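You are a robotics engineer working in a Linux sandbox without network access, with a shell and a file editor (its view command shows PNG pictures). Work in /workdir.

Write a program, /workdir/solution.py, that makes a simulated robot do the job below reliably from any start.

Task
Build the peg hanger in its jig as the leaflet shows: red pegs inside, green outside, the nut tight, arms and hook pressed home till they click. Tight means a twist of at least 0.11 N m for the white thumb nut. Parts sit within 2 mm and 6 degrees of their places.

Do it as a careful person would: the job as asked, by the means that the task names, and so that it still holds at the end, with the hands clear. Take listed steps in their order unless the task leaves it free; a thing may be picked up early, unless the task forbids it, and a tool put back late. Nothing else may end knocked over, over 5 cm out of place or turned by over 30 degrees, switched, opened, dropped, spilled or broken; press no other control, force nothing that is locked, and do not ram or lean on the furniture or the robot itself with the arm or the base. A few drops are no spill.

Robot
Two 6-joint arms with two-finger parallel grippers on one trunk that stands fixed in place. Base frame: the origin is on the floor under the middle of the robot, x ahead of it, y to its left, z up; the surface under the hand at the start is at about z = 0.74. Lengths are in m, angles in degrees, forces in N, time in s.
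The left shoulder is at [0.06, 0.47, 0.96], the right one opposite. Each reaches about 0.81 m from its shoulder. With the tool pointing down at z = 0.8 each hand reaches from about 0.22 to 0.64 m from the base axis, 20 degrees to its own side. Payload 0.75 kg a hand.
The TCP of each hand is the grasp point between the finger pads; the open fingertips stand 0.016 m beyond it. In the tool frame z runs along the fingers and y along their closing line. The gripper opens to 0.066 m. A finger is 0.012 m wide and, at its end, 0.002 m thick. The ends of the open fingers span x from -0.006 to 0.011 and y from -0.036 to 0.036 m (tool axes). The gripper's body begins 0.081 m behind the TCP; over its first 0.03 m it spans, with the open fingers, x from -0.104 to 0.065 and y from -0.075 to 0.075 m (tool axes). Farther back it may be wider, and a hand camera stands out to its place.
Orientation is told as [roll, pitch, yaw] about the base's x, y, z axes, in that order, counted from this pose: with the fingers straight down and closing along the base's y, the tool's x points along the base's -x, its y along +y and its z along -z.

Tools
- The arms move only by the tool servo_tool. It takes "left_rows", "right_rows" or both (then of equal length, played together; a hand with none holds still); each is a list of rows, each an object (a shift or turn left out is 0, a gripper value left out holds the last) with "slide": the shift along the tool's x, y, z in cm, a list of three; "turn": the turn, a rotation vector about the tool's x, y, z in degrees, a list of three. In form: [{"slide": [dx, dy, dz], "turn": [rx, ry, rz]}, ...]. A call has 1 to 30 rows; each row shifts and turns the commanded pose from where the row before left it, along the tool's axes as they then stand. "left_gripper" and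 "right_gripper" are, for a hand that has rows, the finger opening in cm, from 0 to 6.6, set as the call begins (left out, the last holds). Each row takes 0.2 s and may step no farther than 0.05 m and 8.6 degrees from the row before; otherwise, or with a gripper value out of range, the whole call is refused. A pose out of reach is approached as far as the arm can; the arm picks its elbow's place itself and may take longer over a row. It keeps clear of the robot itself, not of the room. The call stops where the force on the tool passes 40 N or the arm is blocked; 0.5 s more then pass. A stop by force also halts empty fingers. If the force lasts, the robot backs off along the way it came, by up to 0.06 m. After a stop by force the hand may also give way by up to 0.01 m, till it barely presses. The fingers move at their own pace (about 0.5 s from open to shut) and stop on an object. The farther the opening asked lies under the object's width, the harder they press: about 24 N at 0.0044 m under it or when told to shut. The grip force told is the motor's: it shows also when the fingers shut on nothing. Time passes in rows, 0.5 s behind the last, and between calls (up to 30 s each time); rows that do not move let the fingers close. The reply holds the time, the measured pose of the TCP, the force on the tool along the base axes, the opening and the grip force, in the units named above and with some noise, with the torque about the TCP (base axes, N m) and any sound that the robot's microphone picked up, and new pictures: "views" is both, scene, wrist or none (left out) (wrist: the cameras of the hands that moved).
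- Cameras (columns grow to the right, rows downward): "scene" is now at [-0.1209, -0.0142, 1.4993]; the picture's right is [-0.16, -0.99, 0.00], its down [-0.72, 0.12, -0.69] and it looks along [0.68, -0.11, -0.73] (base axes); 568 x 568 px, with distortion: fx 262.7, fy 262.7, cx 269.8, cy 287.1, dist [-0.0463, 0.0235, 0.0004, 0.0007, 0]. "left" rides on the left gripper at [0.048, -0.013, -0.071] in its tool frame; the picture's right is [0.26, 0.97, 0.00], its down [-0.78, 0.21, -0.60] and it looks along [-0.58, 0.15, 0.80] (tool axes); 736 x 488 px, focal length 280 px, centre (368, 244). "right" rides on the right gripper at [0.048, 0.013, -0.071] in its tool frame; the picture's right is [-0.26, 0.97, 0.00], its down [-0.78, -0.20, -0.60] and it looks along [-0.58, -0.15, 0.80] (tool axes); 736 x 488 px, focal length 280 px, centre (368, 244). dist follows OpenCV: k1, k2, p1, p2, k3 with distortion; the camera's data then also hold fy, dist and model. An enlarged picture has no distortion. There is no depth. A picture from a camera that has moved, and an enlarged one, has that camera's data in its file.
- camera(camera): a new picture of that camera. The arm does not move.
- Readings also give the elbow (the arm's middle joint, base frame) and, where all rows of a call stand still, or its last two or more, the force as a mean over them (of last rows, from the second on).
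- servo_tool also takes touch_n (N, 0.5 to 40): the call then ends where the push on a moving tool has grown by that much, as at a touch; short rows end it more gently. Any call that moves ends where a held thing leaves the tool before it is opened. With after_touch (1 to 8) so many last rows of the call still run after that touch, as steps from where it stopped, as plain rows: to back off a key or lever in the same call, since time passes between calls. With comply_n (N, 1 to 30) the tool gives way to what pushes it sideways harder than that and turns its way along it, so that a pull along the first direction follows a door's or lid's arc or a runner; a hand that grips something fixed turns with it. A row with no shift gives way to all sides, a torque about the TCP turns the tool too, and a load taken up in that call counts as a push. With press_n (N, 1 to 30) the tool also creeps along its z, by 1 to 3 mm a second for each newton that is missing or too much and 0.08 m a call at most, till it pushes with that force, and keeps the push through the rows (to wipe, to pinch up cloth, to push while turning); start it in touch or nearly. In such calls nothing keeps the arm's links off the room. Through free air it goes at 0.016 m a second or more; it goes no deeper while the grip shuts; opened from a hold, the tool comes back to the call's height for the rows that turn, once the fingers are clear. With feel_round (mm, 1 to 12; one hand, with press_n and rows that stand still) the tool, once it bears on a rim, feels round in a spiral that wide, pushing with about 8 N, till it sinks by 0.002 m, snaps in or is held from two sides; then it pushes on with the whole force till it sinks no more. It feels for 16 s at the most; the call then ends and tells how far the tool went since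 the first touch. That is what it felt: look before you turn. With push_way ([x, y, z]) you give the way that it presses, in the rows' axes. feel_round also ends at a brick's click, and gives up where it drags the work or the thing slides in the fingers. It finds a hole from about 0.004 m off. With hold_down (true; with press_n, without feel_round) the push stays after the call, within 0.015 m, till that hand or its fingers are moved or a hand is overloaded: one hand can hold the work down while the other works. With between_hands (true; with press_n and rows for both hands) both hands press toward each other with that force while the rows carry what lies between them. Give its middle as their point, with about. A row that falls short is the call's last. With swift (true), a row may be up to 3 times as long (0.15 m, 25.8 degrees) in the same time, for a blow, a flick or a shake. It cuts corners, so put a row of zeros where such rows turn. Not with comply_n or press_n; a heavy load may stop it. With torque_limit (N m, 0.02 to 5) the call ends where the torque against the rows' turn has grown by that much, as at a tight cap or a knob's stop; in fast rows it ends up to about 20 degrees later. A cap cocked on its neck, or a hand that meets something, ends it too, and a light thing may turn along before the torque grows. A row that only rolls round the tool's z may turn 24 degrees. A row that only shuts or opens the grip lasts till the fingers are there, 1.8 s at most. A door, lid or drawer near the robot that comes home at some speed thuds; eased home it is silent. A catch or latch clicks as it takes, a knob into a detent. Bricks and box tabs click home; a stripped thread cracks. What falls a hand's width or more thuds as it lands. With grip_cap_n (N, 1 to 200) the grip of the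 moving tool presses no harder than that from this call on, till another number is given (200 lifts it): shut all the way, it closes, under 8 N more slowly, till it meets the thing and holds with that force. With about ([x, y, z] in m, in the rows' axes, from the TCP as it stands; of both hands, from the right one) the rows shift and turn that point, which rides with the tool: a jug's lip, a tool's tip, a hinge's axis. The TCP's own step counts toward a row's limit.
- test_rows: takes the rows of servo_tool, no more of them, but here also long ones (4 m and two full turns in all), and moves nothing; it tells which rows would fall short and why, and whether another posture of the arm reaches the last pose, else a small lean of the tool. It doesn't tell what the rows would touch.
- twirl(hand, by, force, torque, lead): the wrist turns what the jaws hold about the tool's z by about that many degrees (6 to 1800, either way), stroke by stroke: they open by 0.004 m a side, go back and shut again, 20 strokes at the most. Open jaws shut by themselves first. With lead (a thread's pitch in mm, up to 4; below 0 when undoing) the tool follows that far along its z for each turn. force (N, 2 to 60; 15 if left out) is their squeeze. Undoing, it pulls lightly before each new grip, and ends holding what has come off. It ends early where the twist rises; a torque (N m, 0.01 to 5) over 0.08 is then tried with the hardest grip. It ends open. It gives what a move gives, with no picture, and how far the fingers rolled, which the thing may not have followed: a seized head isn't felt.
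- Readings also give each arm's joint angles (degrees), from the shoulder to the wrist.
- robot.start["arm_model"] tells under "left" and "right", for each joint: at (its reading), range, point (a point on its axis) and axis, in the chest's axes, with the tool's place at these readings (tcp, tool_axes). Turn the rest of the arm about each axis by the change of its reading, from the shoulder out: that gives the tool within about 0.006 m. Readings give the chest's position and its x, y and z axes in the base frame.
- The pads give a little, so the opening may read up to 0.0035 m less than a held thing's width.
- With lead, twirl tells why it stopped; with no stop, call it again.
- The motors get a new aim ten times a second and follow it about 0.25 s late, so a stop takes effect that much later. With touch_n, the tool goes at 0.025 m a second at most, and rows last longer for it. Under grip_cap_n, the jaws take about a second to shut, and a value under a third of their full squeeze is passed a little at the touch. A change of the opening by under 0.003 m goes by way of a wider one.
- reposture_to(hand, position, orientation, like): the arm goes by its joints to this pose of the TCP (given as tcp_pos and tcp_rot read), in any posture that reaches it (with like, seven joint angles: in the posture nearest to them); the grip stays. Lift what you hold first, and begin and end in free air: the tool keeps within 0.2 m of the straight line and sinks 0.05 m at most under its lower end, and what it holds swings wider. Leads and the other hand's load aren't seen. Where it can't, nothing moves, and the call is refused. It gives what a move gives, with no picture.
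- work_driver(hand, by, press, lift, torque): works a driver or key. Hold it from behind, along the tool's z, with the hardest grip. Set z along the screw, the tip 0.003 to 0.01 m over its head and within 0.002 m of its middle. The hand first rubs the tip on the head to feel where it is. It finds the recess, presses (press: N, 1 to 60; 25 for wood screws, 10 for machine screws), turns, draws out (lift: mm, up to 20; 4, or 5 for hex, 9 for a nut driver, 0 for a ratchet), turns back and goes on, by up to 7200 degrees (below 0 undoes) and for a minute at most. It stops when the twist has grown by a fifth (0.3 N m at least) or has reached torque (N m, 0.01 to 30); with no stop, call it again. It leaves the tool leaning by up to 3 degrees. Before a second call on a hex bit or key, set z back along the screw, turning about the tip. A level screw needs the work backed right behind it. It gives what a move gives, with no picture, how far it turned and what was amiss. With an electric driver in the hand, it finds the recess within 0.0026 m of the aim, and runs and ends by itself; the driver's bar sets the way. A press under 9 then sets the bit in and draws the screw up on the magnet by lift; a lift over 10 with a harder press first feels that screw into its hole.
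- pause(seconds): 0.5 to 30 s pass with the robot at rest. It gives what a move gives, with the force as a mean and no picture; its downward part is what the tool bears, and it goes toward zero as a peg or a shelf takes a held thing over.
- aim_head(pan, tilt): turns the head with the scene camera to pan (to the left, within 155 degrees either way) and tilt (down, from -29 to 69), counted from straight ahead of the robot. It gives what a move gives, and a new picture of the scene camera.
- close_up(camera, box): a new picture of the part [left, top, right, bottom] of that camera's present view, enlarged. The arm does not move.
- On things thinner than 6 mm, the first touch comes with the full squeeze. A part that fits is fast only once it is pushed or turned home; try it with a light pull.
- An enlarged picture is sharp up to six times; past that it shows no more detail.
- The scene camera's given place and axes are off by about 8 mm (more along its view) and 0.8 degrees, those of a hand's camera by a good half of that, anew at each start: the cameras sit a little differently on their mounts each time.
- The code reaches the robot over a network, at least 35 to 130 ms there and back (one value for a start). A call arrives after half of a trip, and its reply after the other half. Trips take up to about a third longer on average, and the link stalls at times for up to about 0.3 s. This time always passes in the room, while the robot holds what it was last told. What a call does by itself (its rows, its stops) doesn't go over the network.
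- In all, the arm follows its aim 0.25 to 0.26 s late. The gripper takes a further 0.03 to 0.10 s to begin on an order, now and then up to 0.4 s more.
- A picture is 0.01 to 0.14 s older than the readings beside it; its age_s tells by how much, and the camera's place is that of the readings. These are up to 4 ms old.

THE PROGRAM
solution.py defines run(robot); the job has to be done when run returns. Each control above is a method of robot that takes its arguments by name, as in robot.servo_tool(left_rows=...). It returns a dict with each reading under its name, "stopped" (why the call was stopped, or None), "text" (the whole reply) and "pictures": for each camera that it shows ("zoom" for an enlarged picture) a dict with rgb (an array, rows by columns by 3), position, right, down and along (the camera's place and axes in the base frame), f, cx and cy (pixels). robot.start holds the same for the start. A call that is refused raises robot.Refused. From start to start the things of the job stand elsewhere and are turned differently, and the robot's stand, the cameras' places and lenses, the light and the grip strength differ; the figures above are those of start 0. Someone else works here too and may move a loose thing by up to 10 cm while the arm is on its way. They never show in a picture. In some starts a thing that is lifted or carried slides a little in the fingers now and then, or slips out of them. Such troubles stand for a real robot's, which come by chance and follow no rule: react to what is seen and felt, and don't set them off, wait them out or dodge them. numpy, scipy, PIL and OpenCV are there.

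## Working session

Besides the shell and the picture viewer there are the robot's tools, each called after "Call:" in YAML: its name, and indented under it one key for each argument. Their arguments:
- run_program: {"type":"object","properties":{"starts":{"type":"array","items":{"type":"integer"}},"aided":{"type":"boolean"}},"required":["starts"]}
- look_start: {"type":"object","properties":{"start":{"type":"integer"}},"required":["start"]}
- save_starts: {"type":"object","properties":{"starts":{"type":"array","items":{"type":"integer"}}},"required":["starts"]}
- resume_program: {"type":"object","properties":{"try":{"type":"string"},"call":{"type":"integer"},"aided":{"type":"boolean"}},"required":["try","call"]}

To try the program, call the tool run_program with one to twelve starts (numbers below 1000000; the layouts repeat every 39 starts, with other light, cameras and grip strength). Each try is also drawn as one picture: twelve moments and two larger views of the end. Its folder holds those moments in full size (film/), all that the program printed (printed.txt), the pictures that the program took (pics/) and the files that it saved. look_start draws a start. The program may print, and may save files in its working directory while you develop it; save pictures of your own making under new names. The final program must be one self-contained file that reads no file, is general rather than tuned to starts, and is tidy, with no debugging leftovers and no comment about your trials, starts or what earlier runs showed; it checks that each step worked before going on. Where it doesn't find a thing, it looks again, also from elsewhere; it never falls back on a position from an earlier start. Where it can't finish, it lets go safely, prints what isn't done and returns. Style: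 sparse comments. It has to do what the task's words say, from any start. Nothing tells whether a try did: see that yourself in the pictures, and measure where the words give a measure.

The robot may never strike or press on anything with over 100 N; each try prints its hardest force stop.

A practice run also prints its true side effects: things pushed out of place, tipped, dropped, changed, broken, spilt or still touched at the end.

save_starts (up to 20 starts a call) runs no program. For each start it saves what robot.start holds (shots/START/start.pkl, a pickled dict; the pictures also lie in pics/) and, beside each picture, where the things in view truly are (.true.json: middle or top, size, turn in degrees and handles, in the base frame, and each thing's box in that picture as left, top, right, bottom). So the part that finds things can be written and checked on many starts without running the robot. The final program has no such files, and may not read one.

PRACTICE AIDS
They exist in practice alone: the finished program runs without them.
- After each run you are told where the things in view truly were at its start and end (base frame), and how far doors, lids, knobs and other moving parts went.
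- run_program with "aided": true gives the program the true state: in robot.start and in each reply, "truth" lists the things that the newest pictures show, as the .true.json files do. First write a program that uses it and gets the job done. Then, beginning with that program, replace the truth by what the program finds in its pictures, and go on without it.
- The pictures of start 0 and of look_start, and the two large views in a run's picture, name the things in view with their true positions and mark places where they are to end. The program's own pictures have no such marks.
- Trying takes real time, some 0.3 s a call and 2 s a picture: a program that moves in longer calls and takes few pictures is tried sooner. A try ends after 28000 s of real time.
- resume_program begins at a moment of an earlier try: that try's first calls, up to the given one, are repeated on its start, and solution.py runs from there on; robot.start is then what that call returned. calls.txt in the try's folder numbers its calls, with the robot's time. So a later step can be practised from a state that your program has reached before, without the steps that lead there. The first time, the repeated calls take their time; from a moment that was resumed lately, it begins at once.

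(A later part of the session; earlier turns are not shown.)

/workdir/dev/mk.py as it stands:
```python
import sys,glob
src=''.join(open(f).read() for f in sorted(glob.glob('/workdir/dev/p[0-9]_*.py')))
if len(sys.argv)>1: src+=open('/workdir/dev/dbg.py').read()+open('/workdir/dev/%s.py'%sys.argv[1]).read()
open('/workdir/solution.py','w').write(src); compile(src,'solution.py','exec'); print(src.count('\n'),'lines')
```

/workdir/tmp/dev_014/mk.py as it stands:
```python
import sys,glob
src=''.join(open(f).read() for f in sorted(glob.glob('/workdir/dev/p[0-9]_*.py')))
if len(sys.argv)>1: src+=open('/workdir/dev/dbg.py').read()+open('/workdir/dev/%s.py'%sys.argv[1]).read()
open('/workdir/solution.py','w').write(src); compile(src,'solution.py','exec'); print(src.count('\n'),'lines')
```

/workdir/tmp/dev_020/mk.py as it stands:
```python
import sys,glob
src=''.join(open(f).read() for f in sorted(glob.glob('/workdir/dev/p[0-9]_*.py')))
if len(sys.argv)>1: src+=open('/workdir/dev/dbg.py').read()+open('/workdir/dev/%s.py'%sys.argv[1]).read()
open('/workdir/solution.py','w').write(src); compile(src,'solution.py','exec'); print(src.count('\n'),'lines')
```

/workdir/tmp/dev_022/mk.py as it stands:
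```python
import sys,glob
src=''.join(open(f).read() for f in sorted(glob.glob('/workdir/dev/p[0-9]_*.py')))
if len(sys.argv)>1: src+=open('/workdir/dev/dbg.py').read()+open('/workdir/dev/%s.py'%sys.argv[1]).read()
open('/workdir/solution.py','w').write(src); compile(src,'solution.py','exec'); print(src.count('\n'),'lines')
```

```bash
cd /workdir; grep -E '>>|PLAN|SPOT|PRINT|!!' runs/025_start57/trace.txt | cut -c1-200; grep -E '>>|PLAN|SPOT|PRINT|!!' runs/022_start57/trace.txt | cut -c1-200 | head -30;  grep -E '>>|PLAN|SPOT|PRINT|!!' runs/022_start57/trace.txt | cut -c1-200 | awk '$1>760' | head -30
```

```text
   0 >> FIT hook 
   0 >> FIND hook
   1 >> REVIEW
   4 >> VOUCH hook
   5 >> VOUCH hook
   6 >> VOUCH hook
   7 >> HUNT hook 
   8 SPOT hook None 0.96 [ 342.9 -127.7  760.4] up [-9.7  0.1  2.4] [0.96, 0.82, 0.96, 0.81, 0.78, 0.37, 0.86, 0.67, 0.39, 0.49, 0.33, 0.49, 0.41, 0.4, 0.74, 0.94, 0.1, 0.44, 0.42, 0.56] 1.5
  10 SPOT hook right 0.96 [ 341.3 -129.4  760.3] up [-9.7  0.3  2.5] [0.91, 0.82, 0.96, 0.81, 0.29, 0.61, 0.75, 0.58, 0.25, 0.43, 0.42, 0.42, 0.38, 0.65, 0.31, 0.6, 0.14, 0.86, 0.09, 0.39] 1.8
  13 PLAN hook Pass 25.3 left at [322.6 -89.8 749.5] w 7.2 pick lean 32 yaw -62 goal [ 438.   -82.7 1023.7] yaw -77 lean 61
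  13 >> PICK hook 
  15 >> SEIZE hook left   
  23 >> HAND_OVER hook 
  30 >> SEIZE hook right   
  41 >> ENTER right 
  52 >> CLICK right 
  53    !! servo_tool ['heard: snap'] None
  59 PRINT done
  21 >> DISCOVER board
  26 >> DISCOVER rack
  31 >> DISCOVER jig
  46 >> FIND hook
  47 PLAN hook Carry 2.1 left at [505.   87.4 749.1] w 19 pick lean 16 yaw -90 goal [330.  -90.  740.1] yaw -60 lean 16
  47 >> PICK hook 
  48 >> SEIZE hook left   
  56 >> LAY left 
  64 >> FIT arm 
  64 >> FIND hook
  65 >> REVIEW
  68 >> VOUCH hook
  69 >> VOUCH hook
  70 >> VOUCH hook
  71 >> HUNT hook 
  72 SPOT hook None 0.53 [ 326.4 -137.2  785.8] up [ 0.3  0.6 10. ] [0.49, 0.34, 0.49, 0.53, 0.3, 0.4, 0.36, 0.53, 0.44, 0.37, 0.14] 1.2
  76 SPOT hook None 0.52 [ 326.5 -135.6  785.7] up [-0.1 -0.6 10. ] [0.46, 0.42, 0.52, 0.41, 0.22, 0.29, 0.16, None, None, 0.43, 0.37, 0.21, 0.45, 0.42, 0.09, 0.2, 0.15, 0.44, 0.28, None] 1.2
  76 SPOT hook None 0.52 [ 347.  -125.3  756.7] up [ 5.3 -8.4 -0.8] [0.49, 0.24, 0.49, 0.32, 0.49, 0.52, 0.3, 0.57, 0.35, 0.45, 0.18, 0.22, 0.49, 0.49, 0.22, 0.09, 0.14, 0.12] 1.2
  76 SPOT hook None 0.84 [ 349.8 -128.8  748.4] up [  0.3 -10.   -0.4] [0.61, 0.27, 0.84, 0.35, None, 0.3, None, None, None, 0.3, 0.1, 0.19, None] 0.6
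  78 SPOT hook right 0.84 [ 350.5 -120.8  747.4] up [ 2.8 -9.2 -2.6] [0.65, 0.84, 0.54, 0.43, 0.1, 0.14, 0.57, 0.63, 0.52, 0.12, 0.2] 2.2
  81 >> FIND arm
  82 PLAN arm Carry 1.2 left at [563.5 252.1 761.4] w 12.6 pick lean 4 yaw -0 goal [300. -30. 753.] yaw 30 lean 2
  82 >> PICK arm 
  83 >> SEIZE arm left   
  97 >> LAY left 
 104 >> FIND hook
 105 >> FIND arm
 106 PLAN arm Carry 1.2 right at [299.7 -31.9 752.9] w 12.6 pick lean 16 yaw 29 goal [ 576.2 -152.3  831. ] yaw -1 lean 22
 106 >> PICK arm 
 107 >> SEIZE arm right   
 765 >> FIT green peg 
 765 >> FIND hook
 767 >> FIND green peg
 768 PLAN green peg Carry 0.0 right at [ 586.3 -538.   819.5] w 21.8 pick lean 0 yaw -64 goal [ 432.1 -153.5  842.8] yaw -1 lean 1
 768 >> PICK green peg 
 769 >> SEIZE green peg right   
 776 >> ENTER right 
 786 >> LOWER right  
 796 >> FIT hook 
 796 >> FIND hook
 798 PRINT Trying again: there is no way to grip the hook.
 798 >> WITHDRAW
 798 >> REVIEW
 799 >> FIT hook 
 799 >> FIND hook
 800 PRINT Trying again: there is no way to grip the hook.
 800 >> WITHDRAW
 800 >> REVIEW
 801 >> FIT hook 
 801 >> FIND hook
 802 PRINT Trying again: there is no way to grip the hook.
 802 >> WITHDRAW
 802 >> REVIEW
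 803 >> FIT hook 
 803 >> FIND hook
 804 PRINT Trying again: there is no way to grip the hook.
 804 >> WITHDRAW
 804 >> REVIEW
 805 >> FIT hook 
 805 >> FIND hook
```

View /workdir/runs/025_start57/film.png

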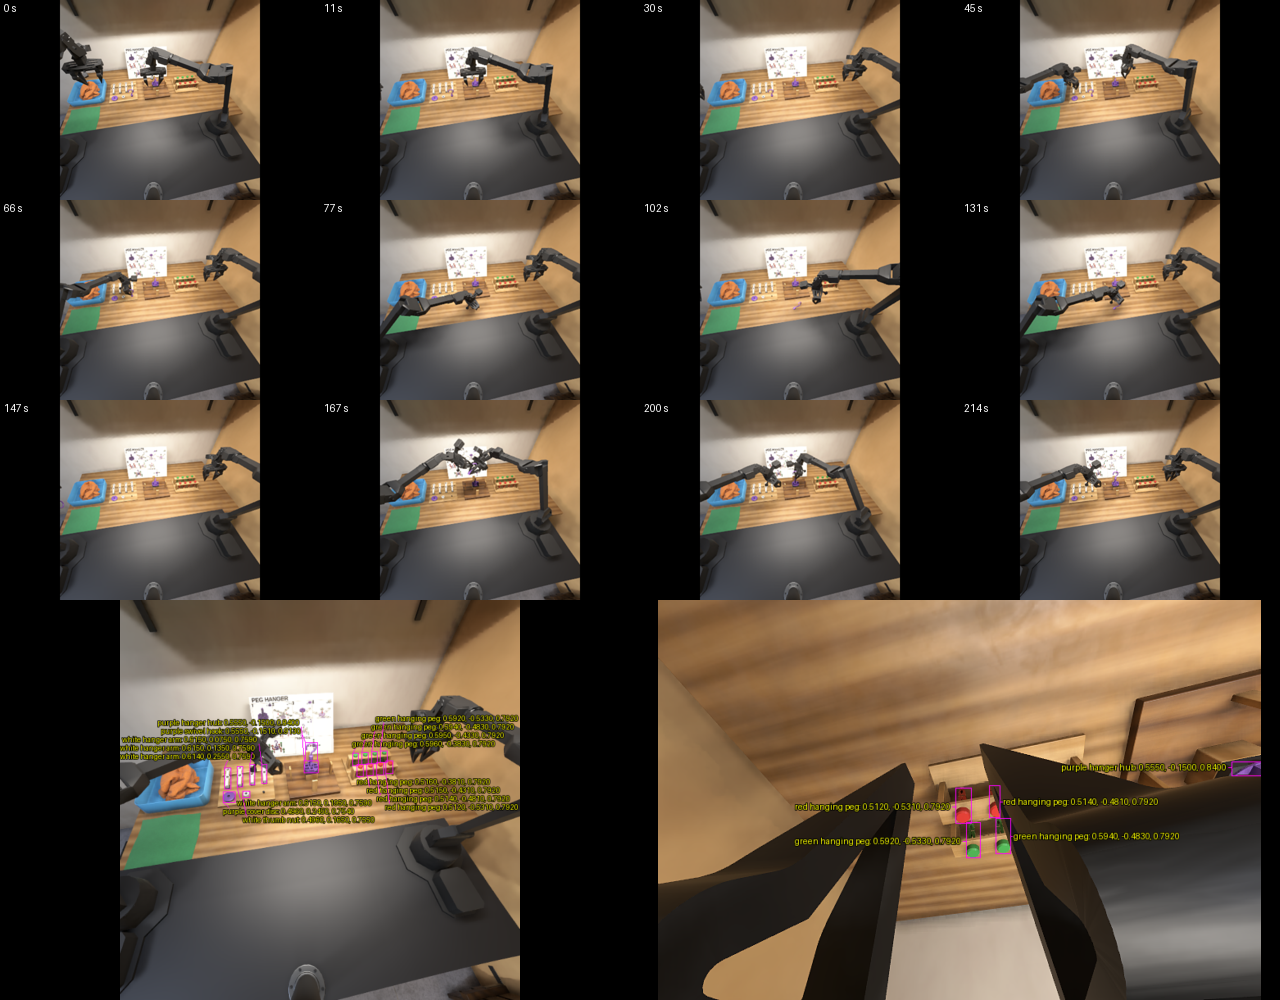

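```bash
cd /workdir/dev; python3 mk.py e0; cp -r /workdir/dev /workdir/tmp/dev_026
```

```text
1998 lines
```

Call:
run_program:
  starts: [78,79,80,81,82,83,84,85,86,87,88,89]

```text
start 78: the program ran to its end; ended at 1436 s after 868 calls; force stops 0; side effects: none; picture: runs/026_start78/film.png
truly, at the start (base frame, m): white hanger arm middle [0.619, 0.25, 0.759], turned -1.0 degrees; red hanging peg middle [0.511, -0.37, 0.792], turned -91.0 degrees; green hanging peg middle [0.591, -0.37, 0.792], turned -91.0 degrees; white hanger arm middle [0.618, 0.19, 0.759], turned -1.0 degrees; red hanging peg middle [0.511, -0.42, 0.792], turned -91.0 degrees; green hanging peg middle [0.591, -0.42, 0.792], turned -91.0 degrees; white hanger arm middle [0.617, 0.13, 0.759], turned -1.0 degrees; red hanging peg middle [0.51, -0.47, 0.792], turned -91.0 degrees; green hanging peg middle [0.59, -0.47, 0.792], turned -91.0 degrees; white hanger arm middle [0.616, 0.07, 0.759], turned -1.0 degrees; red hanging peg middle [0.51, -0.52, 0.792], turned -91.0 degrees; green hanging peg middle [0.59, -0.52, 0.792], turned -91.0 degrees; purple cover disc middle [0.501, 0.242, 0.754], turned 89.0 degrees; white thumb nut middle [0.499, 0.162, 0.755], turned 89.0 degrees; purple swivel hook middle [0.498, 0.081, 0.795], turned -91.0 degrees; dish cloth middle [0.316, 0.494, 0.74], its own corners [[0.188, 0.624, 0.741], [0.184, 0.375, 0.741], [0.437, 0.368, 0.741], [0.441, 0.618, 0.741]], 100% lying open
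truly, at the end (base frame, m): white hanger arm middle [0.628, -0.151, 0.83], turned 0.0 degrees; red hanging peg middle [0.625, -0.151, 0.817], turned -91.0 degrees; green hanging peg middle [0.677, -0.151, 0.817], turned -90.0 degrees; white hanger arm middle [0.553, -0.077, 0.83], turned 90.0 degrees; red hanging peg middle [0.553, -0.079, 0.817], turned 91.0 degrees; green hanging peg middle [0.553, -0.027, 0.817], turned -90.0 degrees; white hanger arm middle [0.553, -0.226, 0.83], turned -90.0 degrees; red hanging peg middle [0.553, -0.223, 0.817], turned 90.0 degrees; green hanging peg middle [0.554, -0.275, 0.817], turned 91.0 degrees; white hanger arm middle [0.479, -0.151, 0.83], turned 179.0 degrees; red hanging peg middle [0.482, -0.151, 0.817], turned -90.0 degrees; green hanging peg middle [0.429, -0.15, 0.817], turned -91.0 degrees; purple cover disc middle [0.553, -0.151, 0.845], turned -74.0 degrees; white thumb nut middle [0.553, -0.151, 0.857], turned 129.0 degrees; purple swivel hook middle [0.553, -0.152, 0.913], turned -90.0 degrees; dish cloth middle [0.316, 0.494, 0.74], its own corners [[0.188, 0.624, 0.741], [0.184, 0.375, 0.741], [0.437, 0.368, 0.741], [0.441, 0.618, 0.741]], 100% lying open

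start 79: the program ran to its end; ended at 1410 s after 833 calls; force stops 0; side effects: none; picture: runs/026_start79/film.png
truly, at the start (base frame, m): white hanger arm middle [0.616, 0.241, 0.759], turned 2.0 degrees; red hanging peg middle [0.52, -0.376, 0.792], turned -90.0 degrees; green hanging peg middle [0.6, -0.376, 0.792], turned -90.0 degrees; white hanger arm middle [0.618, 0.181, 0.759], turned 2.0 degrees; red hanging peg middle [0.52, -0.426, 0.792], turned -90.0 degrees; green hanging peg middle [0.6, -0.426, 0.792], turned -90.0 degrees; white hanger arm middle [0.619, 0.121, 0.759], turned 2.0 degrees; red hanging peg middle [0.52, -0.476, 0.792], turned -90.0 degrees; green hanging peg middle [0.6, -0.476, 0.792], turned -90.0 degrees; white hanger arm middle [0.621, 0.061, 0.759], turned 2.0 degrees; red hanging peg middle [0.519, -0.526, 0.792], turned -90.0 degrees; green hanging peg middle [0.599, -0.526, 0.792], turned -90.0 degrees; purple cover disc middle [0.498, 0.227, 0.754], turned 92.0 degrees; white thumb nut middle [0.5, 0.147, 0.755], turned 92.0 degrees; purple swivel hook middle [0.502, 0.067, 0.795], turned -88.0 degrees; purple hanger hub middle [0.555, -0.15, 0.84], turned -90.0 degrees
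truly, at the end (base frame, m): white hanger arm middle [0.629, -0.152, 0.83], turned -1.0 degrees; red hanging peg middle [0.626, -0.152, 0.817], turned -91.0 degrees; green hanging peg middle [0.679, -0.154, 0.817], turned -91.0 degrees; white hanger arm middle [0.557, -0.076, 0.83], turned 88.0 degrees; red hanging peg middle [0.557, -0.078, 0.817], turned -91.0 degrees; green hanging peg middle [0.559, -0.026, 0.817], turned -90.0 degrees; white hanger arm middle [0.553, -0.225, 0.83], turned -91.0 degrees; red hanging peg middle [0.553, -0.222, 0.817], turned 88.0 degrees; green hanging peg middle [0.551, -0.274, 0.817], turned -90.0 degrees; white hanger arm middle [0.48, -0.148, 0.83], turned 178.0 degrees; red hanging peg middle [0.482, -0.147, 0.817], turned -91.0 degrees; green hanging peg middle [0.431, -0.146, 0.817], turned -92.0 degrees; purple cover disc middle [0.554, -0.149, 0.845], turned 152.0 degrees; white thumb nut middle [0.554, -0.15, 0.857], turned -76.0 degrees; purple swivel hook middle [0.554, -0.151, 0.913], turned -94.0 degrees; dish cloth middle [0.316, 0.494, 0.74], its own corners [[0.189, 0.624, 0.741], [0.184, 0.375, 0.741], [0.437, 0.368, 0.741], [0.441, 0.617, 0.741]], 100% lying open

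start 80: the program ran to its end; ended at 1439 s after 825 calls; force stops 0; side effects: none; picture: runs/026_start80/film.png
truly, at the start (base frame, m): white hanger arm middle [0.62, 0.255, 0.759], turned -4.0 degrees; red hanging peg middle [0.521, -0.367, 0.792], turned -94.0 degrees; green hanging peg middle [0.601, -0.374, 0.792], turned -94.0 degrees; white hanger arm middle [0.615, 0.195, 0.759], turned -4.0 degrees; red hanging peg middle [0.517, -0.417, 0.792], turned -94.0 degrees; green hanging peg middle [0.597, -0.423, 0.792], turned -94.0 degrees; white hanger arm middle [0.611, 0.135, 0.759], turned -4.0 degrees; red hanging peg middle [0.513, -0.467, 0.792], turned -94.0 degrees; green hanging peg middle [0.593, -0.473, 0.792], turned -94.0 degrees; white hanger arm middle [0.607, 0.075, 0.759], turned -4.0 degrees; red hanging peg middle [0.509, -0.517, 0.792], turned -94.0 degrees; green hanging peg middle [0.589, -0.523, 0.792], turned -94.0 degrees; purple cover disc middle [0.501, 0.253, 0.754], turned 86.0 degrees; white thumb nut middle [0.495, 0.174, 0.755], turned 86.0 degrees; purple swivel hook middle [0.489, 0.094, 0.795], turned -94.0 degrees; arm board middle [0.575, 0.168, 0.75], turned -94.0 degrees
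truly, at the end (base frame, m): white hanger arm middle [0.628, -0.152, 0.83], turned 0.0 degrees; red hanging peg middle [0.625, -0.152, 0.817], turned -90.0 degrees; green hanging peg middle [0.677, -0.152, 0.817], turned -89.0 degrees; white hanger arm middle [0.554, -0.077, 0.83], turned 89.0 degrees; red hanging peg middle [0.554, -0.08, 0.817], turned -91.0 degrees; green hanging peg middle [0.556, -0.027, 0.817], turned -91.0 degrees; white hanger arm middle [0.552, -0.226, 0.83], turned -91.0 degrees; red hanging peg middle [0.552, -0.223, 0.817], turned 89.0 degrees; green hanging peg middle [0.551, -0.275, 0.817], turned -91.0 degrees; white hanger arm middle [0.479, -0.15, 0.83], turned 179.0 degrees; red hanging peg middle [0.481, -0.15, 0.817], turned -92.0 degrees; green hanging peg middle [0.429, -0.149, 0.817], turned -91.0 degrees; purple cover disc middle [0.553, -0.151, 0.845], turned -66.0 degrees; white thumb nut middle [0.553, -0.151, 0.857], turned -128.0 degrees; purple swivel hook middle [0.553, -0.151, 0.913], turned -91.0 degrees; dish cloth middle [0.316, 0.494, 0.74], its own corners [[0.189, 0.624, 0.741], [0.184, 0.375, 0.741], [0.437, 0.368, 0.741], [0.441, 0.617, 0.741]], 100% lying open

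start 81: the program ran to its end; ended at 1421 s after 840 calls; force stops 0; side effects: none; picture: runs/026_start81/film.png
truly, at the start (base frame, m): white hanger arm middle [0.614, 0.245, 0.759], turned 0.0 degrees; red hanging peg middle [0.524, -0.375, 0.792], turned -89.0 degrees; green hanging peg middle [0.604, -0.374, 0.792], turned -89.0 degrees; white hanger arm middle [0.614, 0.185, 0.759], turned 0.0 degrees; red hanging peg middle [0.525, -0.425, 0.792], turned -89.0 degrees; green hanging peg middle [0.605, -0.424, 0.792], turned -89.0 degrees; white hanger arm middle [0.614, 0.125, 0.759], turned 0.0 degrees; red hanging peg middle [0.525, -0.475, 0.792], turned -89.0 degrees; green hanging peg middle [0.605, -0.474, 0.792], turned -89.0 degrees; white hanger arm middle [0.614, 0.065, 0.759], turned 0.0 degrees; red hanging peg middle [0.526, -0.525, 0.792], turned -89.0 degrees; green hanging peg middle [0.606, -0.524, 0.792], turned -89.0 degrees; purple cover disc middle [0.495, 0.235, 0.754], turned 90.0 degrees; white thumb nut middle [0.495, 0.155, 0.755], turned 90.0 degrees; purple swivel hook middle [0.495, 0.075, 0.795], turned -90.0 degrees; arm board middle [0.575, 0.155, 0.75], turned -90.0 degrees
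truly, at the end (base frame, m): white hanger arm middle [0.627, -0.153, 0.83], turned -1.0 degrees; red hanging peg middle [0.624, -0.153, 0.817], turned -91.0 degrees; green hanging peg middle [0.677, -0.153, 0.817], turned -90.0 degrees; white hanger arm middle [0.553, -0.078, 0.83], turned 89.0 degrees; red hanging peg middle [0.554, -0.08, 0.817], turned -90.0 degrees; green hanging peg middle [0.554, -0.028, 0.817], turned -89.0 degrees; white hanger arm middle [0.552, -0.227, 0.83], turned -90.0 degrees; red hanging peg middle [0.552, -0.224, 0.817], turned -90.0 degrees; green hanging peg middle [0.552, -0.276, 0.817], turned -90.0 degrees; white hanger arm middle [0.478, -0.151, 0.83], turned 179.0 degrees; red hanging peg middle [0.481, -0.151, 0.817], turned -91.0 degrees; green hanging peg middle [0.429, -0.15, 0.817], turned -91.0 degrees; purple cover disc middle [0.552, -0.153, 0.845], turned -28.0 degrees; white thumb nut middle [0.552, -0.152, 0.857], turned -95.0 degrees; purple swivel hook middle [0.552, -0.152, 0.913], turned -91.0 degrees; dish cloth middle [0.316, 0.494, 0.74], its own corners [[0.189, 0.624, 0.741], [0.184, 0.375, 0.741], [0.437, 0.368, 0.741], [0.441, 0.617, 0.741]], 100% lying open

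start 82: the program ran to its end; ended at 1340 s after 827 calls; force stops 0; side effects: none; picture: runs/026_start82/film.png
truly, at the start (base frame, m): white hanger arm middle [0.62, 0.239, 0.759], turned -2.0 degrees; red hanging peg middle [0.524, -0.384, 0.792], turned -93.0 degrees; green hanging peg middle [0.604, -0.389, 0.792], turned -93.0 degrees; white hanger arm middle [0.618, 0.179, 0.759], turned -2.0 degrees; red hanging peg middle [0.522, -0.434, 0.792], turned -93.0 degrees; green hanging peg middle [0.601, -0.439, 0.792], turned -93.0 degrees; white hanger arm middle [0.616, 0.119, 0.759], turned -2.0 degrees; red hanging peg middle [0.519, -0.484, 0.792], turned -93.0 degrees; green hanging peg middle [0.599, -0.489, 0.792], turned -93.0 degrees; white hanger arm middle [0.613, 0.059, 0.759], turned -2.0 degrees; red hanging peg middle [0.516, -0.534, 0.792], turned -93.0 degrees; green hanging peg middle [0.596, -0.538, 0.792], turned -93.0 degrees; purple cover disc middle [0.502, 0.233, 0.754], turned 88.0 degrees; white thumb nut middle [0.498, 0.153, 0.755], turned 88.0 degrees; purple swivel hook middle [0.495, 0.073, 0.795], turned -92.0 degrees; peg board middle [0.57, -0.462, 0.777], turned -93.0 degrees
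truly, at the end (base frame, m): white hanger arm middle [0.629, -0.152, 0.83], turned -2.0 degrees; red hanging peg middle [0.627, -0.152, 0.817], turned 87.0 degrees; green hanging peg middle [0.679, -0.154, 0.817], turned -96.0 degrees; white hanger arm middle [0.557, -0.076, 0.83], turned 88.0 degrees; red hanging peg middle [0.557, -0.079, 0.817], turned 89.0 degrees; green hanging peg middle [0.558, -0.027, 0.817], turned -91.0 degrees; white hanger arm middle [0.553, -0.225, 0.83], turned -92.0 degrees; red hanging peg middle [0.553, -0.222, 0.817], turned -91.0 degrees; green hanging peg middle [0.551, -0.274, 0.817], turned -92.0 degrees; white hanger arm middle [0.48, -0.148, 0.83], turned 179.0 degrees; red hanging peg middle [0.483, -0.148, 0.817], turned -91.0 degrees; green hanging peg middle [0.431, -0.147, 0.817], turned -91.0 degrees; purple cover disc middle [0.555, -0.151, 0.845], turned -87.0 degrees; white thumb nut middle [0.555, -0.15, 0.857], turned 138.0 degrees; purple swivel hook middle [0.555, -0.15, 0.913], turned -91.0 degrees; dish cloth middle [0.316, 0.494, 0.74], its own corners [[0.189, 0.624, 0.741], [0.184, 0.375, 0.741], [0.437, 0.368, 0.741], [0.441, 0.617, 0.741]], 100% lying open

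start 83: the program ran to its end; ended at 1349 s after 851 calls; force stops 0; side effects: none; picture: runs/026_start83/film.png
truly, at the start (base frame, m): white hanger arm middle [0.614, 0.245, 0.759], turned 0.0 degrees; red hanging peg middle [0.522, -0.377, 0.792], turned -94.0 degrees; green hanging peg middle [0.602, -0.383, 0.792], turned -94.0 degrees; white hanger arm middle [0.614, 0.185, 0.759], turned 0.0 degrees; red hanging peg middle [0.518, -0.427, 0.792], turned -94.0 degrees; green hanging peg middle [0.598, -0.433, 0.792], turned -94.0 degrees; white hanger arm middle [0.614, 0.125, 0.759], turned 0.0 degrees; red hanging peg middle [0.514, -0.477, 0.792], turned -94.0 degrees; green hanging peg middle [0.594, -0.483, 0.792], turned -94.0 degrees; white hanger arm middle [0.614, 0.065, 0.759], turned 0.0 degrees; red hanging peg middle [0.511, -0.527, 0.792], turned -94.0 degrees; green hanging peg middle [0.59, -0.533, 0.792], turned -94.0 degrees; purple cover disc middle [0.495, 0.235, 0.754], turned 90.0 degrees; white thumb nut middle [0.495, 0.155, 0.755], turned 90.0 degrees; purple swivel hook middle [0.495, 0.075, 0.795], turned -90.0 degrees; arm board middle [0.575, 0.155, 0.75], turned -90.0 degrees
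truly, at the end (base frame, m): white hanger arm middle [0.629, -0.151, 0.83], turned 0.0 degrees; red hanging peg middle [0.626, -0.151, 0.817], turned 89.0 degrees; green hanging peg middle [0.678, -0.15, 0.817], turned -92.0 degrees; white hanger arm middle [0.555, -0.076, 0.83], turned 90.0 degrees; red hanging peg middle [0.554, -0.079, 0.817], turned -90.0 degrees; green hanging peg middle [0.554, -0.027, 0.817], turned -89.0 degrees; white hanger arm middle [0.553, -0.225, 0.83], turned -92.0 degrees; red hanging peg middle [0.553, -0.223, 0.817], turned 88.0 degrees; green hanging peg middle [0.552, -0.275, 0.817], turned -91.0 degrees; white hanger arm middle [0.48, -0.151, 0.83], turned -179.0 degrees; red hanging peg middle [0.482, -0.152, 0.817], turned -88.0 degrees; green hanging peg middle [0.431, -0.152, 0.817], turned -89.0 degrees; purple cover disc middle [0.554, -0.151, 0.845], turned -134.0 degrees; white thumb nut middle [0.554, -0.151, 0.857], turned 136.0 degrees; purple swivel hook middle [0.554, -0.151, 0.913], turned -91.0 degrees; dish cloth middle [0.316, 0.494, 0.74], its own corners [[0.189, 0.624, 0.741], [0.184, 0.375, 0.741], [0.437, 0.368, 0.741], [0.441, 0.617, 0.741]], 100% lying open

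start 84: the program ran to its end; ended at 1374 s after 795 calls; force stops 0; side effects: none; picture: runs/026_start84/film.png
truly, at the start (base frame, m): white hanger arm middle [0.614, 0.245, 0.759], turned 0.0 degrees; red hanging peg middle [0.526, -0.369, 0.792], turned -91.0 degrees; green hanging peg middle [0.606, -0.37, 0.792], turned -91.0 degrees; white hanger arm middle [0.614, 0.185, 0.759], turned 0.0 degrees; red hanging peg middle [0.526, -0.419, 0.792], turned -91.0 degrees; green hanging peg middle [0.606, -0.42, 0.792], turned -91.0 degrees; white hanger arm middle [0.614, 0.125, 0.759], turned 0.0 degrees; red hanging peg middle [0.525, -0.469, 0.792], turned -91.0 degrees; green hanging peg middle [0.605, -0.47, 0.792], turned -91.0 degrees; white hanger arm middle [0.614, 0.065, 0.759], turned 0.0 degrees; red hanging peg middle [0.524, -0.519, 0.792], turned -91.0 degrees; green hanging peg middle [0.604, -0.52, 0.792], turned -91.0 degrees; purple cover disc middle [0.495, 0.235, 0.754], turned 90.0 degrees; white thumb nut middle [0.495, 0.155, 0.755], turned 90.0 degrees; purple swivel hook middle [0.495, 0.075, 0.795], turned -90.0 degrees; purple hanger hub middle [0.555, -0.15, 0.84], turned -90.0 degrees
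truly, at the end (base frame, m): white hanger arm middle [0.628, -0.149, 0.83], turned 1.0 degrees; red hanging peg middle [0.625, -0.149, 0.817], turned -88.0 degrees; green hanging peg middle [0.678, -0.148, 0.817], turned -88.0 degrees; white hanger arm middle [0.552, -0.076, 0.83], turned 91.0 degrees; red hanging peg middle [0.553, -0.079, 0.817], turned -89.0 degrees; green hanging peg middle [0.551, -0.027, 0.817], turned -88.0 degrees; white hanger arm middle [0.556, -0.225, 0.83], turned -88.0 degrees; red hanging peg middle [0.556, -0.223, 0.817], turned 93.0 degrees; green hanging peg middle [0.558, -0.275, 0.817], turned -86.0 degrees; white hanger arm middle [0.479, -0.152, 0.83], turned -179.0 degrees; red hanging peg middle [0.482, -0.152, 0.817], turned 95.0 degrees; green hanging peg middle [0.429, -0.153, 0.817], turned 93.0 degrees; purple cover disc middle [0.553, -0.151, 0.845], turned -147.0 degrees; white thumb nut middle [0.554, -0.151, 0.857], turned -58.0 degrees; purple swivel hook middle [0.554, -0.151, 0.913], turned -89.0 degrees; dish cloth middle [0.316, 0.494, 0.74], its own corners [[0.189, 0.624, 0.741], [0.184, 0.375, 0.741], [0.437, 0.368, 0.741], [0.441, 0.617, 0.741]], 100% lying open

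start 85: the program ran to its end; ended at 1386 s after 843 calls; force stops 0; side effects: none; picture: runs/026_start85/film.png
truly, at the start (base frame, m): white hanger arm middle [0.614, 0.245, 0.759], turned 0.0 degrees; red hanging peg middle [0.506, -0.384, 0.792], turned -86.0 degrees; green hanging peg middle [0.586, -0.378, 0.792], turned -86.0 degrees; white hanger arm middle [0.614, 0.185, 0.759], turned 0.0 degrees; red hanging peg middle [0.51, -0.434, 0.792], turned -86.0 degrees; green hanging peg middle [0.59, -0.427, 0.792], turned -86.0 degrees; white hanger arm middle [0.614, 0.125, 0.759], turned 0.0 degrees; red hanging peg middle [0.514, -0.483, 0.792], turned -86.0 degrees; green hanging peg middle [0.594, -0.477, 0.792], turned -86.0 degrees; white hanger arm middle [0.614, 0.065, 0.759], turned 0.0 degrees; red hanging peg middle [0.518, -0.533, 0.792], turned -86.0 degrees; green hanging peg middle [0.598, -0.527, 0.792], turned -86.0 degrees; purple cover disc middle [0.495, 0.235, 0.754], turned 90.0 degrees; white thumb nut middle [0.495, 0.155, 0.755], turned 90.0 degrees; purple swivel hook middle [0.495, 0.075, 0.795], turned -90.0 degrees; peg board middle [0.562, -0.455, 0.777], turned -86.0 degrees
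truly, at the end (base frame, m): white hanger arm middle [0.629, -0.15, 0.83], turned 1.0 degrees; red hanging peg middle [0.627, -0.151, 0.817], turned -91.0 degrees; green hanging peg middle [0.679, -0.15, 0.817], turned -89.0 degrees; white hanger arm middle [0.554, -0.077, 0.83], turned 90.0 degrees; red hanging peg middle [0.554, -0.079, 0.817], turned 89.0 degrees; green hanging peg middle [0.554, -0.027, 0.817], turned -89.0 degrees; white hanger arm middle [0.555, -0.226, 0.83], turned -90.0 degrees; red hanging peg middle [0.555, -0.223, 0.817], turned 87.0 degrees; green hanging peg middle [0.555, -0.275, 0.817], turned -93.0 degrees; white hanger arm middle [0.48, -0.151, 0.83], turned -180.0 degrees; red hanging peg middle [0.482, -0.151, 0.817], turned -87.0 degrees; green hanging peg middle [0.431, -0.152, 0.817], turned 90.0 degrees; purple cover disc middle [0.554, -0.151, 0.845], turned 131.0 degrees; white thumb nut middle [0.554, -0.151, 0.857], turned 139.0 degrees; purple swivel hook middle [0.554, -0.151, 0.913], turned -90.0 degrees; dish cloth middle [0.316, 0.494, 0.74], its own corners [[0.189, 0.624, 0.741], [0.184, 0.375, 0.741], [0.437, 0.368, 0.741], [0.441, 0.617, 0.741]], 100% lying open

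start 86: the program ran to its end; ended at 1373 s after 843 calls; force stops 0; side effects: none; picture: runs/026_start86/film.png
truly, at the start (base frame, m): white hanger arm middle [0.616, 0.253, 0.759], turned -3.0 degrees; red hanging peg middle [0.52, -0.378, 0.792], turned -89.0 degrees; green hanging peg middle [0.6, -0.376, 0.792], turned -89.0 degrees; white hanger arm middle [0.613, 0.193, 0.759], turned -3.0 degrees; red hanging peg middle [0.521, -0.428, 0.792], turned -89.0 degrees; green hanging peg middle [0.601, -0.426, 0.792], turned -89.0 degrees; white hanger arm middle [0.611, 0.133, 0.759], turned -3.0 degrees; red hanging peg middle [0.522, -0.478, 0.792], turned -89.0 degrees; green hanging peg middle [0.602, -0.476, 0.792], turned -89.0 degrees; white hanger arm middle [0.608, 0.074, 0.759], turned -3.0 degrees; red hanging peg middle [0.523, -0.528, 0.792], turned -89.0 degrees; green hanging peg middle [0.603, -0.526, 0.792], turned -89.0 degrees; purple cover disc middle [0.498, 0.249, 0.754], turned 87.0 degrees; white thumb nut middle [0.494, 0.169, 0.755], turned 87.0 degrees; purple swivel hook middle [0.49, 0.089, 0.795], turned -93.0 degrees; peg board middle [0.572, -0.451, 0.777], turned -89.0 degrees
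truly, at the end (base frame, m): white hanger arm middle [0.629, -0.152, 0.83], turned -1.0 degrees; red hanging peg middle [0.627, -0.152, 0.817], turned 90.0 degrees; green hanging peg middle [0.679, -0.152, 0.817], turned -90.0 degrees; white hanger arm middle [0.556, -0.076, 0.83], turned 89.0 degrees; red hanging peg middle [0.556, -0.079, 0.817], turned 90.0 degrees; green hanging peg middle [0.557, -0.027, 0.817], turned -91.0 degrees; white hanger arm middle [0.554, -0.225, 0.83], turned -91.0 degrees; red hanging peg middle [0.554, -0.222, 0.817], turned 90.0 degrees; green hanging peg middle [0.553, -0.274, 0.817], turned -90.0 degrees; white hanger arm middle [0.48, -0.149, 0.83], turned 179.0 degrees; red hanging peg middle [0.483, -0.149, 0.817], turned -91.0 degrees; green hanging peg middle [0.431, -0.148, 0.817], turned -91.0 degrees; purple cover disc middle [0.555, -0.151, 0.845], turned -36.0 degrees; white thumb nut middle [0.555, -0.15, 0.857], turned -101.0 degrees; purple swivel hook middle [0.555, -0.151, 0.913], turned -92.0 degrees; dish cloth middle [0.316, 0.494, 0.74], its own corners [[0.189, 0.624, 0.741], [0.184, 0.375, 0.741], [0.437, 0.368, 0.741], [0.441, 0.617, 0.741]], 100% lying open

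start 87: the program ran to its end; ended at 1383 s after 807 calls; force stops 0; side effects: none; picture: runs/026_start87/film.png
truly, at the start (base frame, m): white hanger arm middle [0.609, 0.245, 0.759], turned 3.0 degrees; red hanging peg middle [0.519, -0.38, 0.792], turned -86.0 degrees; green hanging peg middle [0.599, -0.374, 0.792], turned -86.0 degrees; white hanger arm middle [0.612, 0.185, 0.759], turned 3.0 degrees; red hanging peg middle [0.523, -0.43, 0.792], turned -86.0 degrees; green hanging peg middle [0.602, -0.424, 0.792], turned -86.0 degrees; white hanger arm middle [0.615, 0.125, 0.759], turned 3.0 degrees; red hanging peg middle [0.526, -0.48, 0.792], turned -86.0 degrees; green hanging peg middle [0.606, -0.474, 0.792], turned -86.0 degrees; white hanger arm middle [0.619, 0.065, 0.759], turned 3.0 degrees; red hanging peg middle [0.53, -0.529, 0.792], turned -86.0 degrees; green hanging peg middle [0.61, -0.523, 0.792], turned -86.0 degrees; purple cover disc middle [0.491, 0.229, 0.754], turned 93.0 degrees; white thumb nut middle [0.495, 0.149, 0.755], turned 93.0 degrees; purple swivel hook middle [0.5, 0.069, 0.795], turned -87.0 degrees; purple hanger hub middle [0.555, -0.15, 0.84], turned -90.0 degrees
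truly, at the end (base frame, m): white hanger arm middle [0.628, -0.152, 0.83], turned -1.0 degrees; red hanging peg middle [0.626, -0.151, 0.817], turned -94.0 degrees; green hanging peg middle [0.677, -0.153, 0.817], turned -90.0 degrees; white hanger arm middle [0.554, -0.076, 0.83], turned 90.0 degrees; red hanging peg middle [0.554, -0.079, 0.817], turned 92.0 degrees; green hanging peg middle [0.554, -0.027, 0.817], turned -89.0 degrees; white hanger arm middle [0.553, -0.225, 0.83], turned -91.0 degrees; red hanging peg middle [0.552, -0.223, 0.817], turned 89.0 degrees; green hanging peg middle [0.551, -0.275, 0.817], turned 89.0 degrees; white hanger arm middle [0.479, -0.149, 0.83], turned 179.0 degrees; red hanging peg middle [0.482, -0.149, 0.817], turned -91.0 degrees; green hanging peg middle [0.43, -0.148, 0.817], turned -89.0 degrees; purple cover disc middle [0.554, -0.151, 0.845], turned 152.0 degrees; white thumb nut middle [0.554, -0.151, 0.857], turned 45.0 degrees; purple swivel hook middle [0.554, -0.151, 0.913], turned -91.0 degrees; dish cloth middle [0.316, 0.494, 0.74], its own corners [[0.188, 0.624, 0.741], [0.184, 0.375, 0.741], [0.437, 0.368, 0.741], [0.441, 0.618, 0.741]], 100% lying open

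start 88: the program ran to its end; ended at 1423 s after 812 calls; force stops 0; side effects: none; picture: runs/026_start88/film.png
truly, at the start (base frame, m): white hanger arm middle [0.621, 0.273, 0.759], turned 0.0 degrees; red hanging peg middle [0.519, -0.387, 0.792], turned -89.0 degrees; green hanging peg middle [0.599, -0.386, 0.792], turned -89.0 degrees; white hanger arm middle [0.621, 0.213, 0.759], turned 0.0 degrees; red hanging peg middle [0.519, -0.437, 0.792], turned -89.0 degrees; green hanging peg middle [0.599, -0.436, 0.792], turned -89.0 degrees; white hanger arm middle [0.621, 0.153, 0.759], turned 0.0 degrees; red hanging peg middle [0.52, -0.487, 0.792], turned -89.0 degrees; green hanging peg middle [0.6, -0.486, 0.792], turned -89.0 degrees; white hanger arm middle [0.621, 0.093, 0.759], turned 0.0 degrees; red hanging peg middle [0.521, -0.537, 0.792], turned -89.0 degrees; green hanging peg middle [0.601, -0.536, 0.792], turned -89.0 degrees; purple cover disc middle [0.503, 0.263, 0.754], turned 90.0 degrees; white thumb nut middle [0.503, 0.183, 0.755], turned 90.0 degrees; purple swivel hook middle [0.503, 0.103, 0.795], turned -90.0 degrees; peg board middle [0.57, -0.461, 0.777], turned -89.0 degrees
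truly, at the end (base frame, m): white hanger arm middle [0.629, -0.15, 0.83], turned 0.0 degrees; red hanging peg middle [0.626, -0.15, 0.817], turned -89.0 degrees; green hanging peg middle [0.678, -0.15, 0.817], turned -87.0 degrees; white hanger arm middle [0.555, -0.076, 0.83], turned 89.0 degrees; red hanging peg middle [0.555, -0.079, 0.817], turned 92.0 degrees; green hanging peg middle [0.555, -0.027, 0.817], turned -90.0 degrees; white hanger arm middle [0.554, -0.225, 0.83], turned -90.0 degrees; red hanging peg middle [0.554, -0.222, 0.817], turned -92.0 degrees; green hanging peg middle [0.553, -0.275, 0.817], turned -94.0 degrees; white hanger arm middle [0.48, -0.15, 0.83], turned 180.0 degrees; red hanging peg middle [0.483, -0.15, 0.817], turned -89.0 degrees; green hanging peg middle [0.43, -0.151, 0.817], turned 91.0 degrees; purple cover disc middle [0.555, -0.151, 0.845], turned -180.0 degrees; white thumb nut middle [0.554, -0.151, 0.857], turned -105.0 degrees; purple swivel hook middle [0.554, -0.151, 0.913], turned -90.0 degrees; dish cloth middle [0.316, 0.494, 0.74], its own corners [[0.189, 0.624, 0.741], [0.184, 0.375, 0.741], [0.437, 0.368, 0.741], [0.441, 0.617, 0.741]], 100% lying open

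start 89: the program ran to its end; ended at 1446 s after 831 calls; force stops 0; side effects: none; picture: runs/026_start89/film.png
truly, at the start (base frame, m): white hanger arm middle [0.614, 0.245, 0.759], turned 0.0 degrees; red hanging peg middle [0.523, -0.379, 0.792], turned -95.0 degrees; green hanging peg middle [0.603, -0.385, 0.792], turned -95.0 degrees; white hanger arm middle [0.614, 0.185, 0.759], turned 0.0 degrees; red hanging peg middle [0.519, -0.428, 0.792], turned -95.0 degrees; green hanging peg middle [0.598, -0.435, 0.792], turned -95.0 degrees; white hanger arm middle [0.614, 0.125, 0.759], turned 0.0 degrees; red hanging peg middle [0.514, -0.478, 0.792], turned -95.0 degrees; green hanging peg middle [0.594, -0.485, 0.792], turned -95.0 degrees; white hanger arm middle [0.614, 0.065, 0.759], turned 0.0 degrees; red hanging peg middle [0.51, -0.528, 0.792], turned -95.0 degrees; green hanging peg middle [0.59, -0.535, 0.792], turned -95.0 degrees; purple cover disc middle [0.495, 0.235, 0.754], turned 90.0 degrees; white thumb nut middle [0.495, 0.155, 0.755], turned 90.0 degrees; purple swivel hook middle [0.495, 0.075, 0.795], turned -90.0 degrees; peg board middle [0.566, -0.458, 0.777], turned -95.0 degrees
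truly, at the end (base frame, m): white hanger arm middle [0.63, -0.15, 0.83], turned 1.0 degrees; red hanging peg middle [0.627, -0.15, 0.817], turned -90.0 degrees; green hanging peg middle [0.679, -0.149, 0.817], turned -89.0 degrees; white hanger arm middle [0.554, -0.076, 0.83], turned 91.0 degrees; red hanging peg middle [0.554, -0.079, 0.817], turned -89.0 degrees; green hanging peg middle [0.553, -0.027, 0.817], turned -89.0 degrees; white hanger arm middle [0.555, -0.225, 0.83], turned -90.0 degrees; red hanging peg middle [0.555, -0.223, 0.817], turned 88.0 degrees; green hanging peg middle [0.555, -0.275, 0.817], turned -90.0 degrees; white hanger arm middle [0.48, -0.151, 0.83], turned -180.0 degrees; red hanging peg middle [0.483, -0.151, 0.817], turned 90.0 degrees; green hanging peg middle [0.431, -0.152, 0.817], turned 92.0 degrees; purple cover disc middle [0.555, -0.151, 0.845], turned 50.0 degrees; white thumb nut middle [0.555, -0.151, 0.857], turned 142.0 degrees; purple swivel hook middle [0.555, -0.151, 0.913], turned -88.0 degrees; dish cloth middle [0.316, 0.494, 0.74], its own corners [[0.189, 0.624, 0.741], [0.184, 0.375, 0.741], [0.437, 0.368, 0.741], [0.441, 0.617, 0.741]], 100% lying open
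```

```bash
cd /workdir; for s in 78 79 80 81 82 83 84 85 86 87 88 89; do t=runs/026_start$s/trace.txt; echo "== $s snaps $(grep -c 'heard: snap' $t) other-sounds: $(grep '!!' $t | grep -v 'heard: snap' | grep -v 'torque' | cut -c1-110 | tr '\n' ';' | cut -c1-300)"; grep PRINT $t; grep 'ROLL 200' $t | tail -3 | cut -c1-150; grep ROLL $t | awk '{for(i=1;i<=NF;i++) if($i=="rise" && $(i+1)>m) m=$(i+1)} END{print "maxrise",m}'; done; cat runs/026_start78/printed.txt | tail -5
```

```text
== 78 snaps 5 other-sounds: 
 531 ROLL 200 turn 83 rise -3.0 err [-1.   1.2  0.6] mm [ 0.4 -0.4 -0. ] deg w 26.1 twist 0.21 False
 532 ROLL 200 turn 87 rise -3.0 err [-0.9  1.4  0.6] mm [ 0.5 -0.4 -0. ] deg w 26.1 twist 0.25 False
 533 ROLL 200 turn 91 rise -2.9 err [-1.   1.2  0.7] mm [ 0.5 -0.3 -0.1] deg w 26.1 twist 0.34 False
maxrise 2.1
== 79 snaps 5 other-sounds: 
 530 ROLL 200 turn 59 rise -0.6 err [-0.1 -0.6  0.2] mm [ 0.2  0.2 -0.2] deg w 26.2 twist 0.23 False
 531 ROLL 200 turn 63 rise -0.6 err [-0.2 -0.8  0.1] mm [ 0.2  0.1 -0.2] deg w 25.8 twist 0.31 False
 532 ROLL 200 turn 67 rise -0.5 err [-0.2 -0.8  0.2] mm [ 0.1  0.2 -0.2] deg w 25.8 twist 0.37 False
maxrise 0.2
== 80 snaps 5 other-sounds: 
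 501 ROLL 200 turn 35 rise 0.4 err [-0.5 -0.2 -0.6] mm [ 0.4  0.1 -0.3] deg w 27.6 twist 0.20 False
 502 ROLL 200 turn 39 rise 0.5 err [-0.4  0.  -0.5] mm [ 0.5  0.1 -0.3] deg w 27.6 twist 0.23 False
 503 ROLL 200 turn 43 rise 0.5 err [-0.4  0.  -0.6] mm [ 0.3  0.  -0.3] deg w 27.6 twist 0.32 False
maxrise 2.5
== 81 snaps 5 other-sounds: 
 529 ROLL 200 turn 31 rise 0.1 err [ 0.2  0.2 -0.4] mm [-0.3 -0.1 -0. ] deg w 26.2 twist 0.19 False
 530 ROLL 200 turn 35 rise 0.1 err [ 0.2  0.4 -0.4] mm [-0.4 -0.2  0.1] deg w 26.2 twist 0.25 False
 531 ROLL 200 turn 39 rise 0.4 err [-0.5  0.3 -0.1] mm [-0.5 -0.1  0.1] deg w 26.2 twist 0.31 False
maxrise 1.5
== 82 snaps 5 other-sounds: 
 506 ROLL 200 turn 31 rise -0.1 err [-0.9 -0.3 -1.9] mm [ 0.1  0.2 -0.3] deg w 26.7 twist 0.23 False
 507 ROLL 200 turn 34 rise -0.1 err [-0.7 -0.3 -1.9] mm [ 0.1  0.2 -0.3] deg w 26.7 twist 0.32 False
 508 ROLL 200 turn 38 rise -0.1 err [-0.7 -0.2 -2. ] mm [ 0.2  0.  -0.3] deg w 27.0 twist 0.40 False
maxrise 0.2
== 83 snaps 5 other-sounds: 
 506 ROLL 200 turn 39 rise 0.1 err [-0.9 -0.4 -0.2] mm [-0.4  0.1 -0.1] deg w 27.3 twist 0.19 False
 507 ROLL 200 turn 43 rise 0.0 err [-1.  -0.2 -0.3] mm [-0.3  0.1 -0.1] deg w 27.3 twist 0.31 False
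 508 ROLL 200 turn 47 rise -0.1 err [-0.8 -0.2 -0.4] mm [-0.3 -0.  -0.1] deg w 27.3 twist 0.41 False
maxrise 2.5
== 84 snaps 5 other-sounds: 
 481 ROLL 200 turn 59 rise 0.1 err [ 0.2 -0.6  0.2] mm [ 0.1 -0.1 -0.3] deg w 27.7 twist 0.19 False
 482 ROLL 200 turn 62 rise -0.3 err [ 0.2 -0.2 -0.2] mm [ 0.2 -0.2 -0.2] deg w 27.7 twist 0.34 False
 483 ROLL 200 turn 66 rise -0.1 err [ 0.1 -0.6  0. ] mm [ 0.1 -0.1 -0.3] deg w 27.7 twist 0.38 False
maxrise 0.1
== 85 snaps 5 other-sounds: 
 502 ROLL 200 turn 27 rise -0.2 err [-0.3 -0.3 -0.5] mm [-0.1 -0.1 -0. ] deg w 26.0 twist 0.25 False
 503 ROLL 200 turn 31 rise -0.1 err [-0.3 -0.2 -0.4] mm [-0.1 -0.1 -0. ] deg w 26.0 twist 0.30 False
 504 ROLL 200 turn 35 rise -0.1 err [-0.5 -0.3 -0.4] mm [-0.1 -0.1 -0. ] deg w 26.0 twist 0.33 False
maxrise 3.1
== 86 snaps 5 other-sounds: 
 516 ROLL 200 turn 63 rise -0.2 err [-0.6 -0.1  0.6] mm [ 0.1  0.1 -0.1] deg w 28.0 twist 0.19 False
 517 ROLL 200 turn 67 rise -0.2 err [-0.5  0.   0.6] mm [ 0.2  0.  -0.1] deg w 28.0 twist 0.26 False
 518 ROLL 200 turn 70 rise -0.2 err [-0.6  0.1  0.6] mm [ 0.2  0.1 -0.1] deg w 28.0 twist 0.31 False
maxrise 2.3
== 87 snaps 5 other-sounds: 
 484 ROLL 200 turn 71 rise 0.6 err [-1.  -0.7 -0.8] mm [ 0.   0.2 -0.1] deg w 27.2 twist 0.13 False
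 485 ROLL 200 turn 79 rise 0.6 err [-0.6 -0.4 -0.8] mm [ 0.1  0.1 -0.1] deg w 26.4 twist 0.26 False
 486 ROLL 200 turn 83 rise 0.6 err [-0.7 -0.4 -0.8] mm [ 0.2  0.2 -0.2] deg w 26.4 twist 0.37 False
maxrise 2.9
== 88 snaps 5 other-sounds: 
 483 ROLL 200 turn 62 rise -0.1 err [-0.6 -0.6 -1.9] mm [ 0.1  0.7 -0.3] deg w 27.8 twist 0.22 False
 484 ROLL 200 turn 66 rise -0.1 err [-0.7 -0.5 -1.9] mm [ 0.2  0.8 -0.3] deg w 28.1 twist 0.30 False
 485 ROLL 200 turn 70 rise -0.2 err [-0.7 -0.3 -2. ] mm [ 0.3  0.8 -0.4] deg w 28.1 twist 0.38 False
maxrise 1.2
== 89 snaps 5 other-sounds: 
 483 ROLL 200 turn 27 rise 0.2 err [-1.3 -0.2  0.2] mm [-0.2  0.2 -0. ] deg w 26.6 twist 0.24 False
 484 ROLL 200 turn 30 rise 0.3 err [-1.4 -0.2  0.3] mm [-0.2  0.2 -0. ] deg w 26.6 twist 0.30 False
 485 ROLL 200 turn 35 rise 0.3 err [-1.6 -0.   0.3] mm [-0.1  0.2 -0. ] deg w 26.4 twist 0.34 False
maxrise 1.4
```

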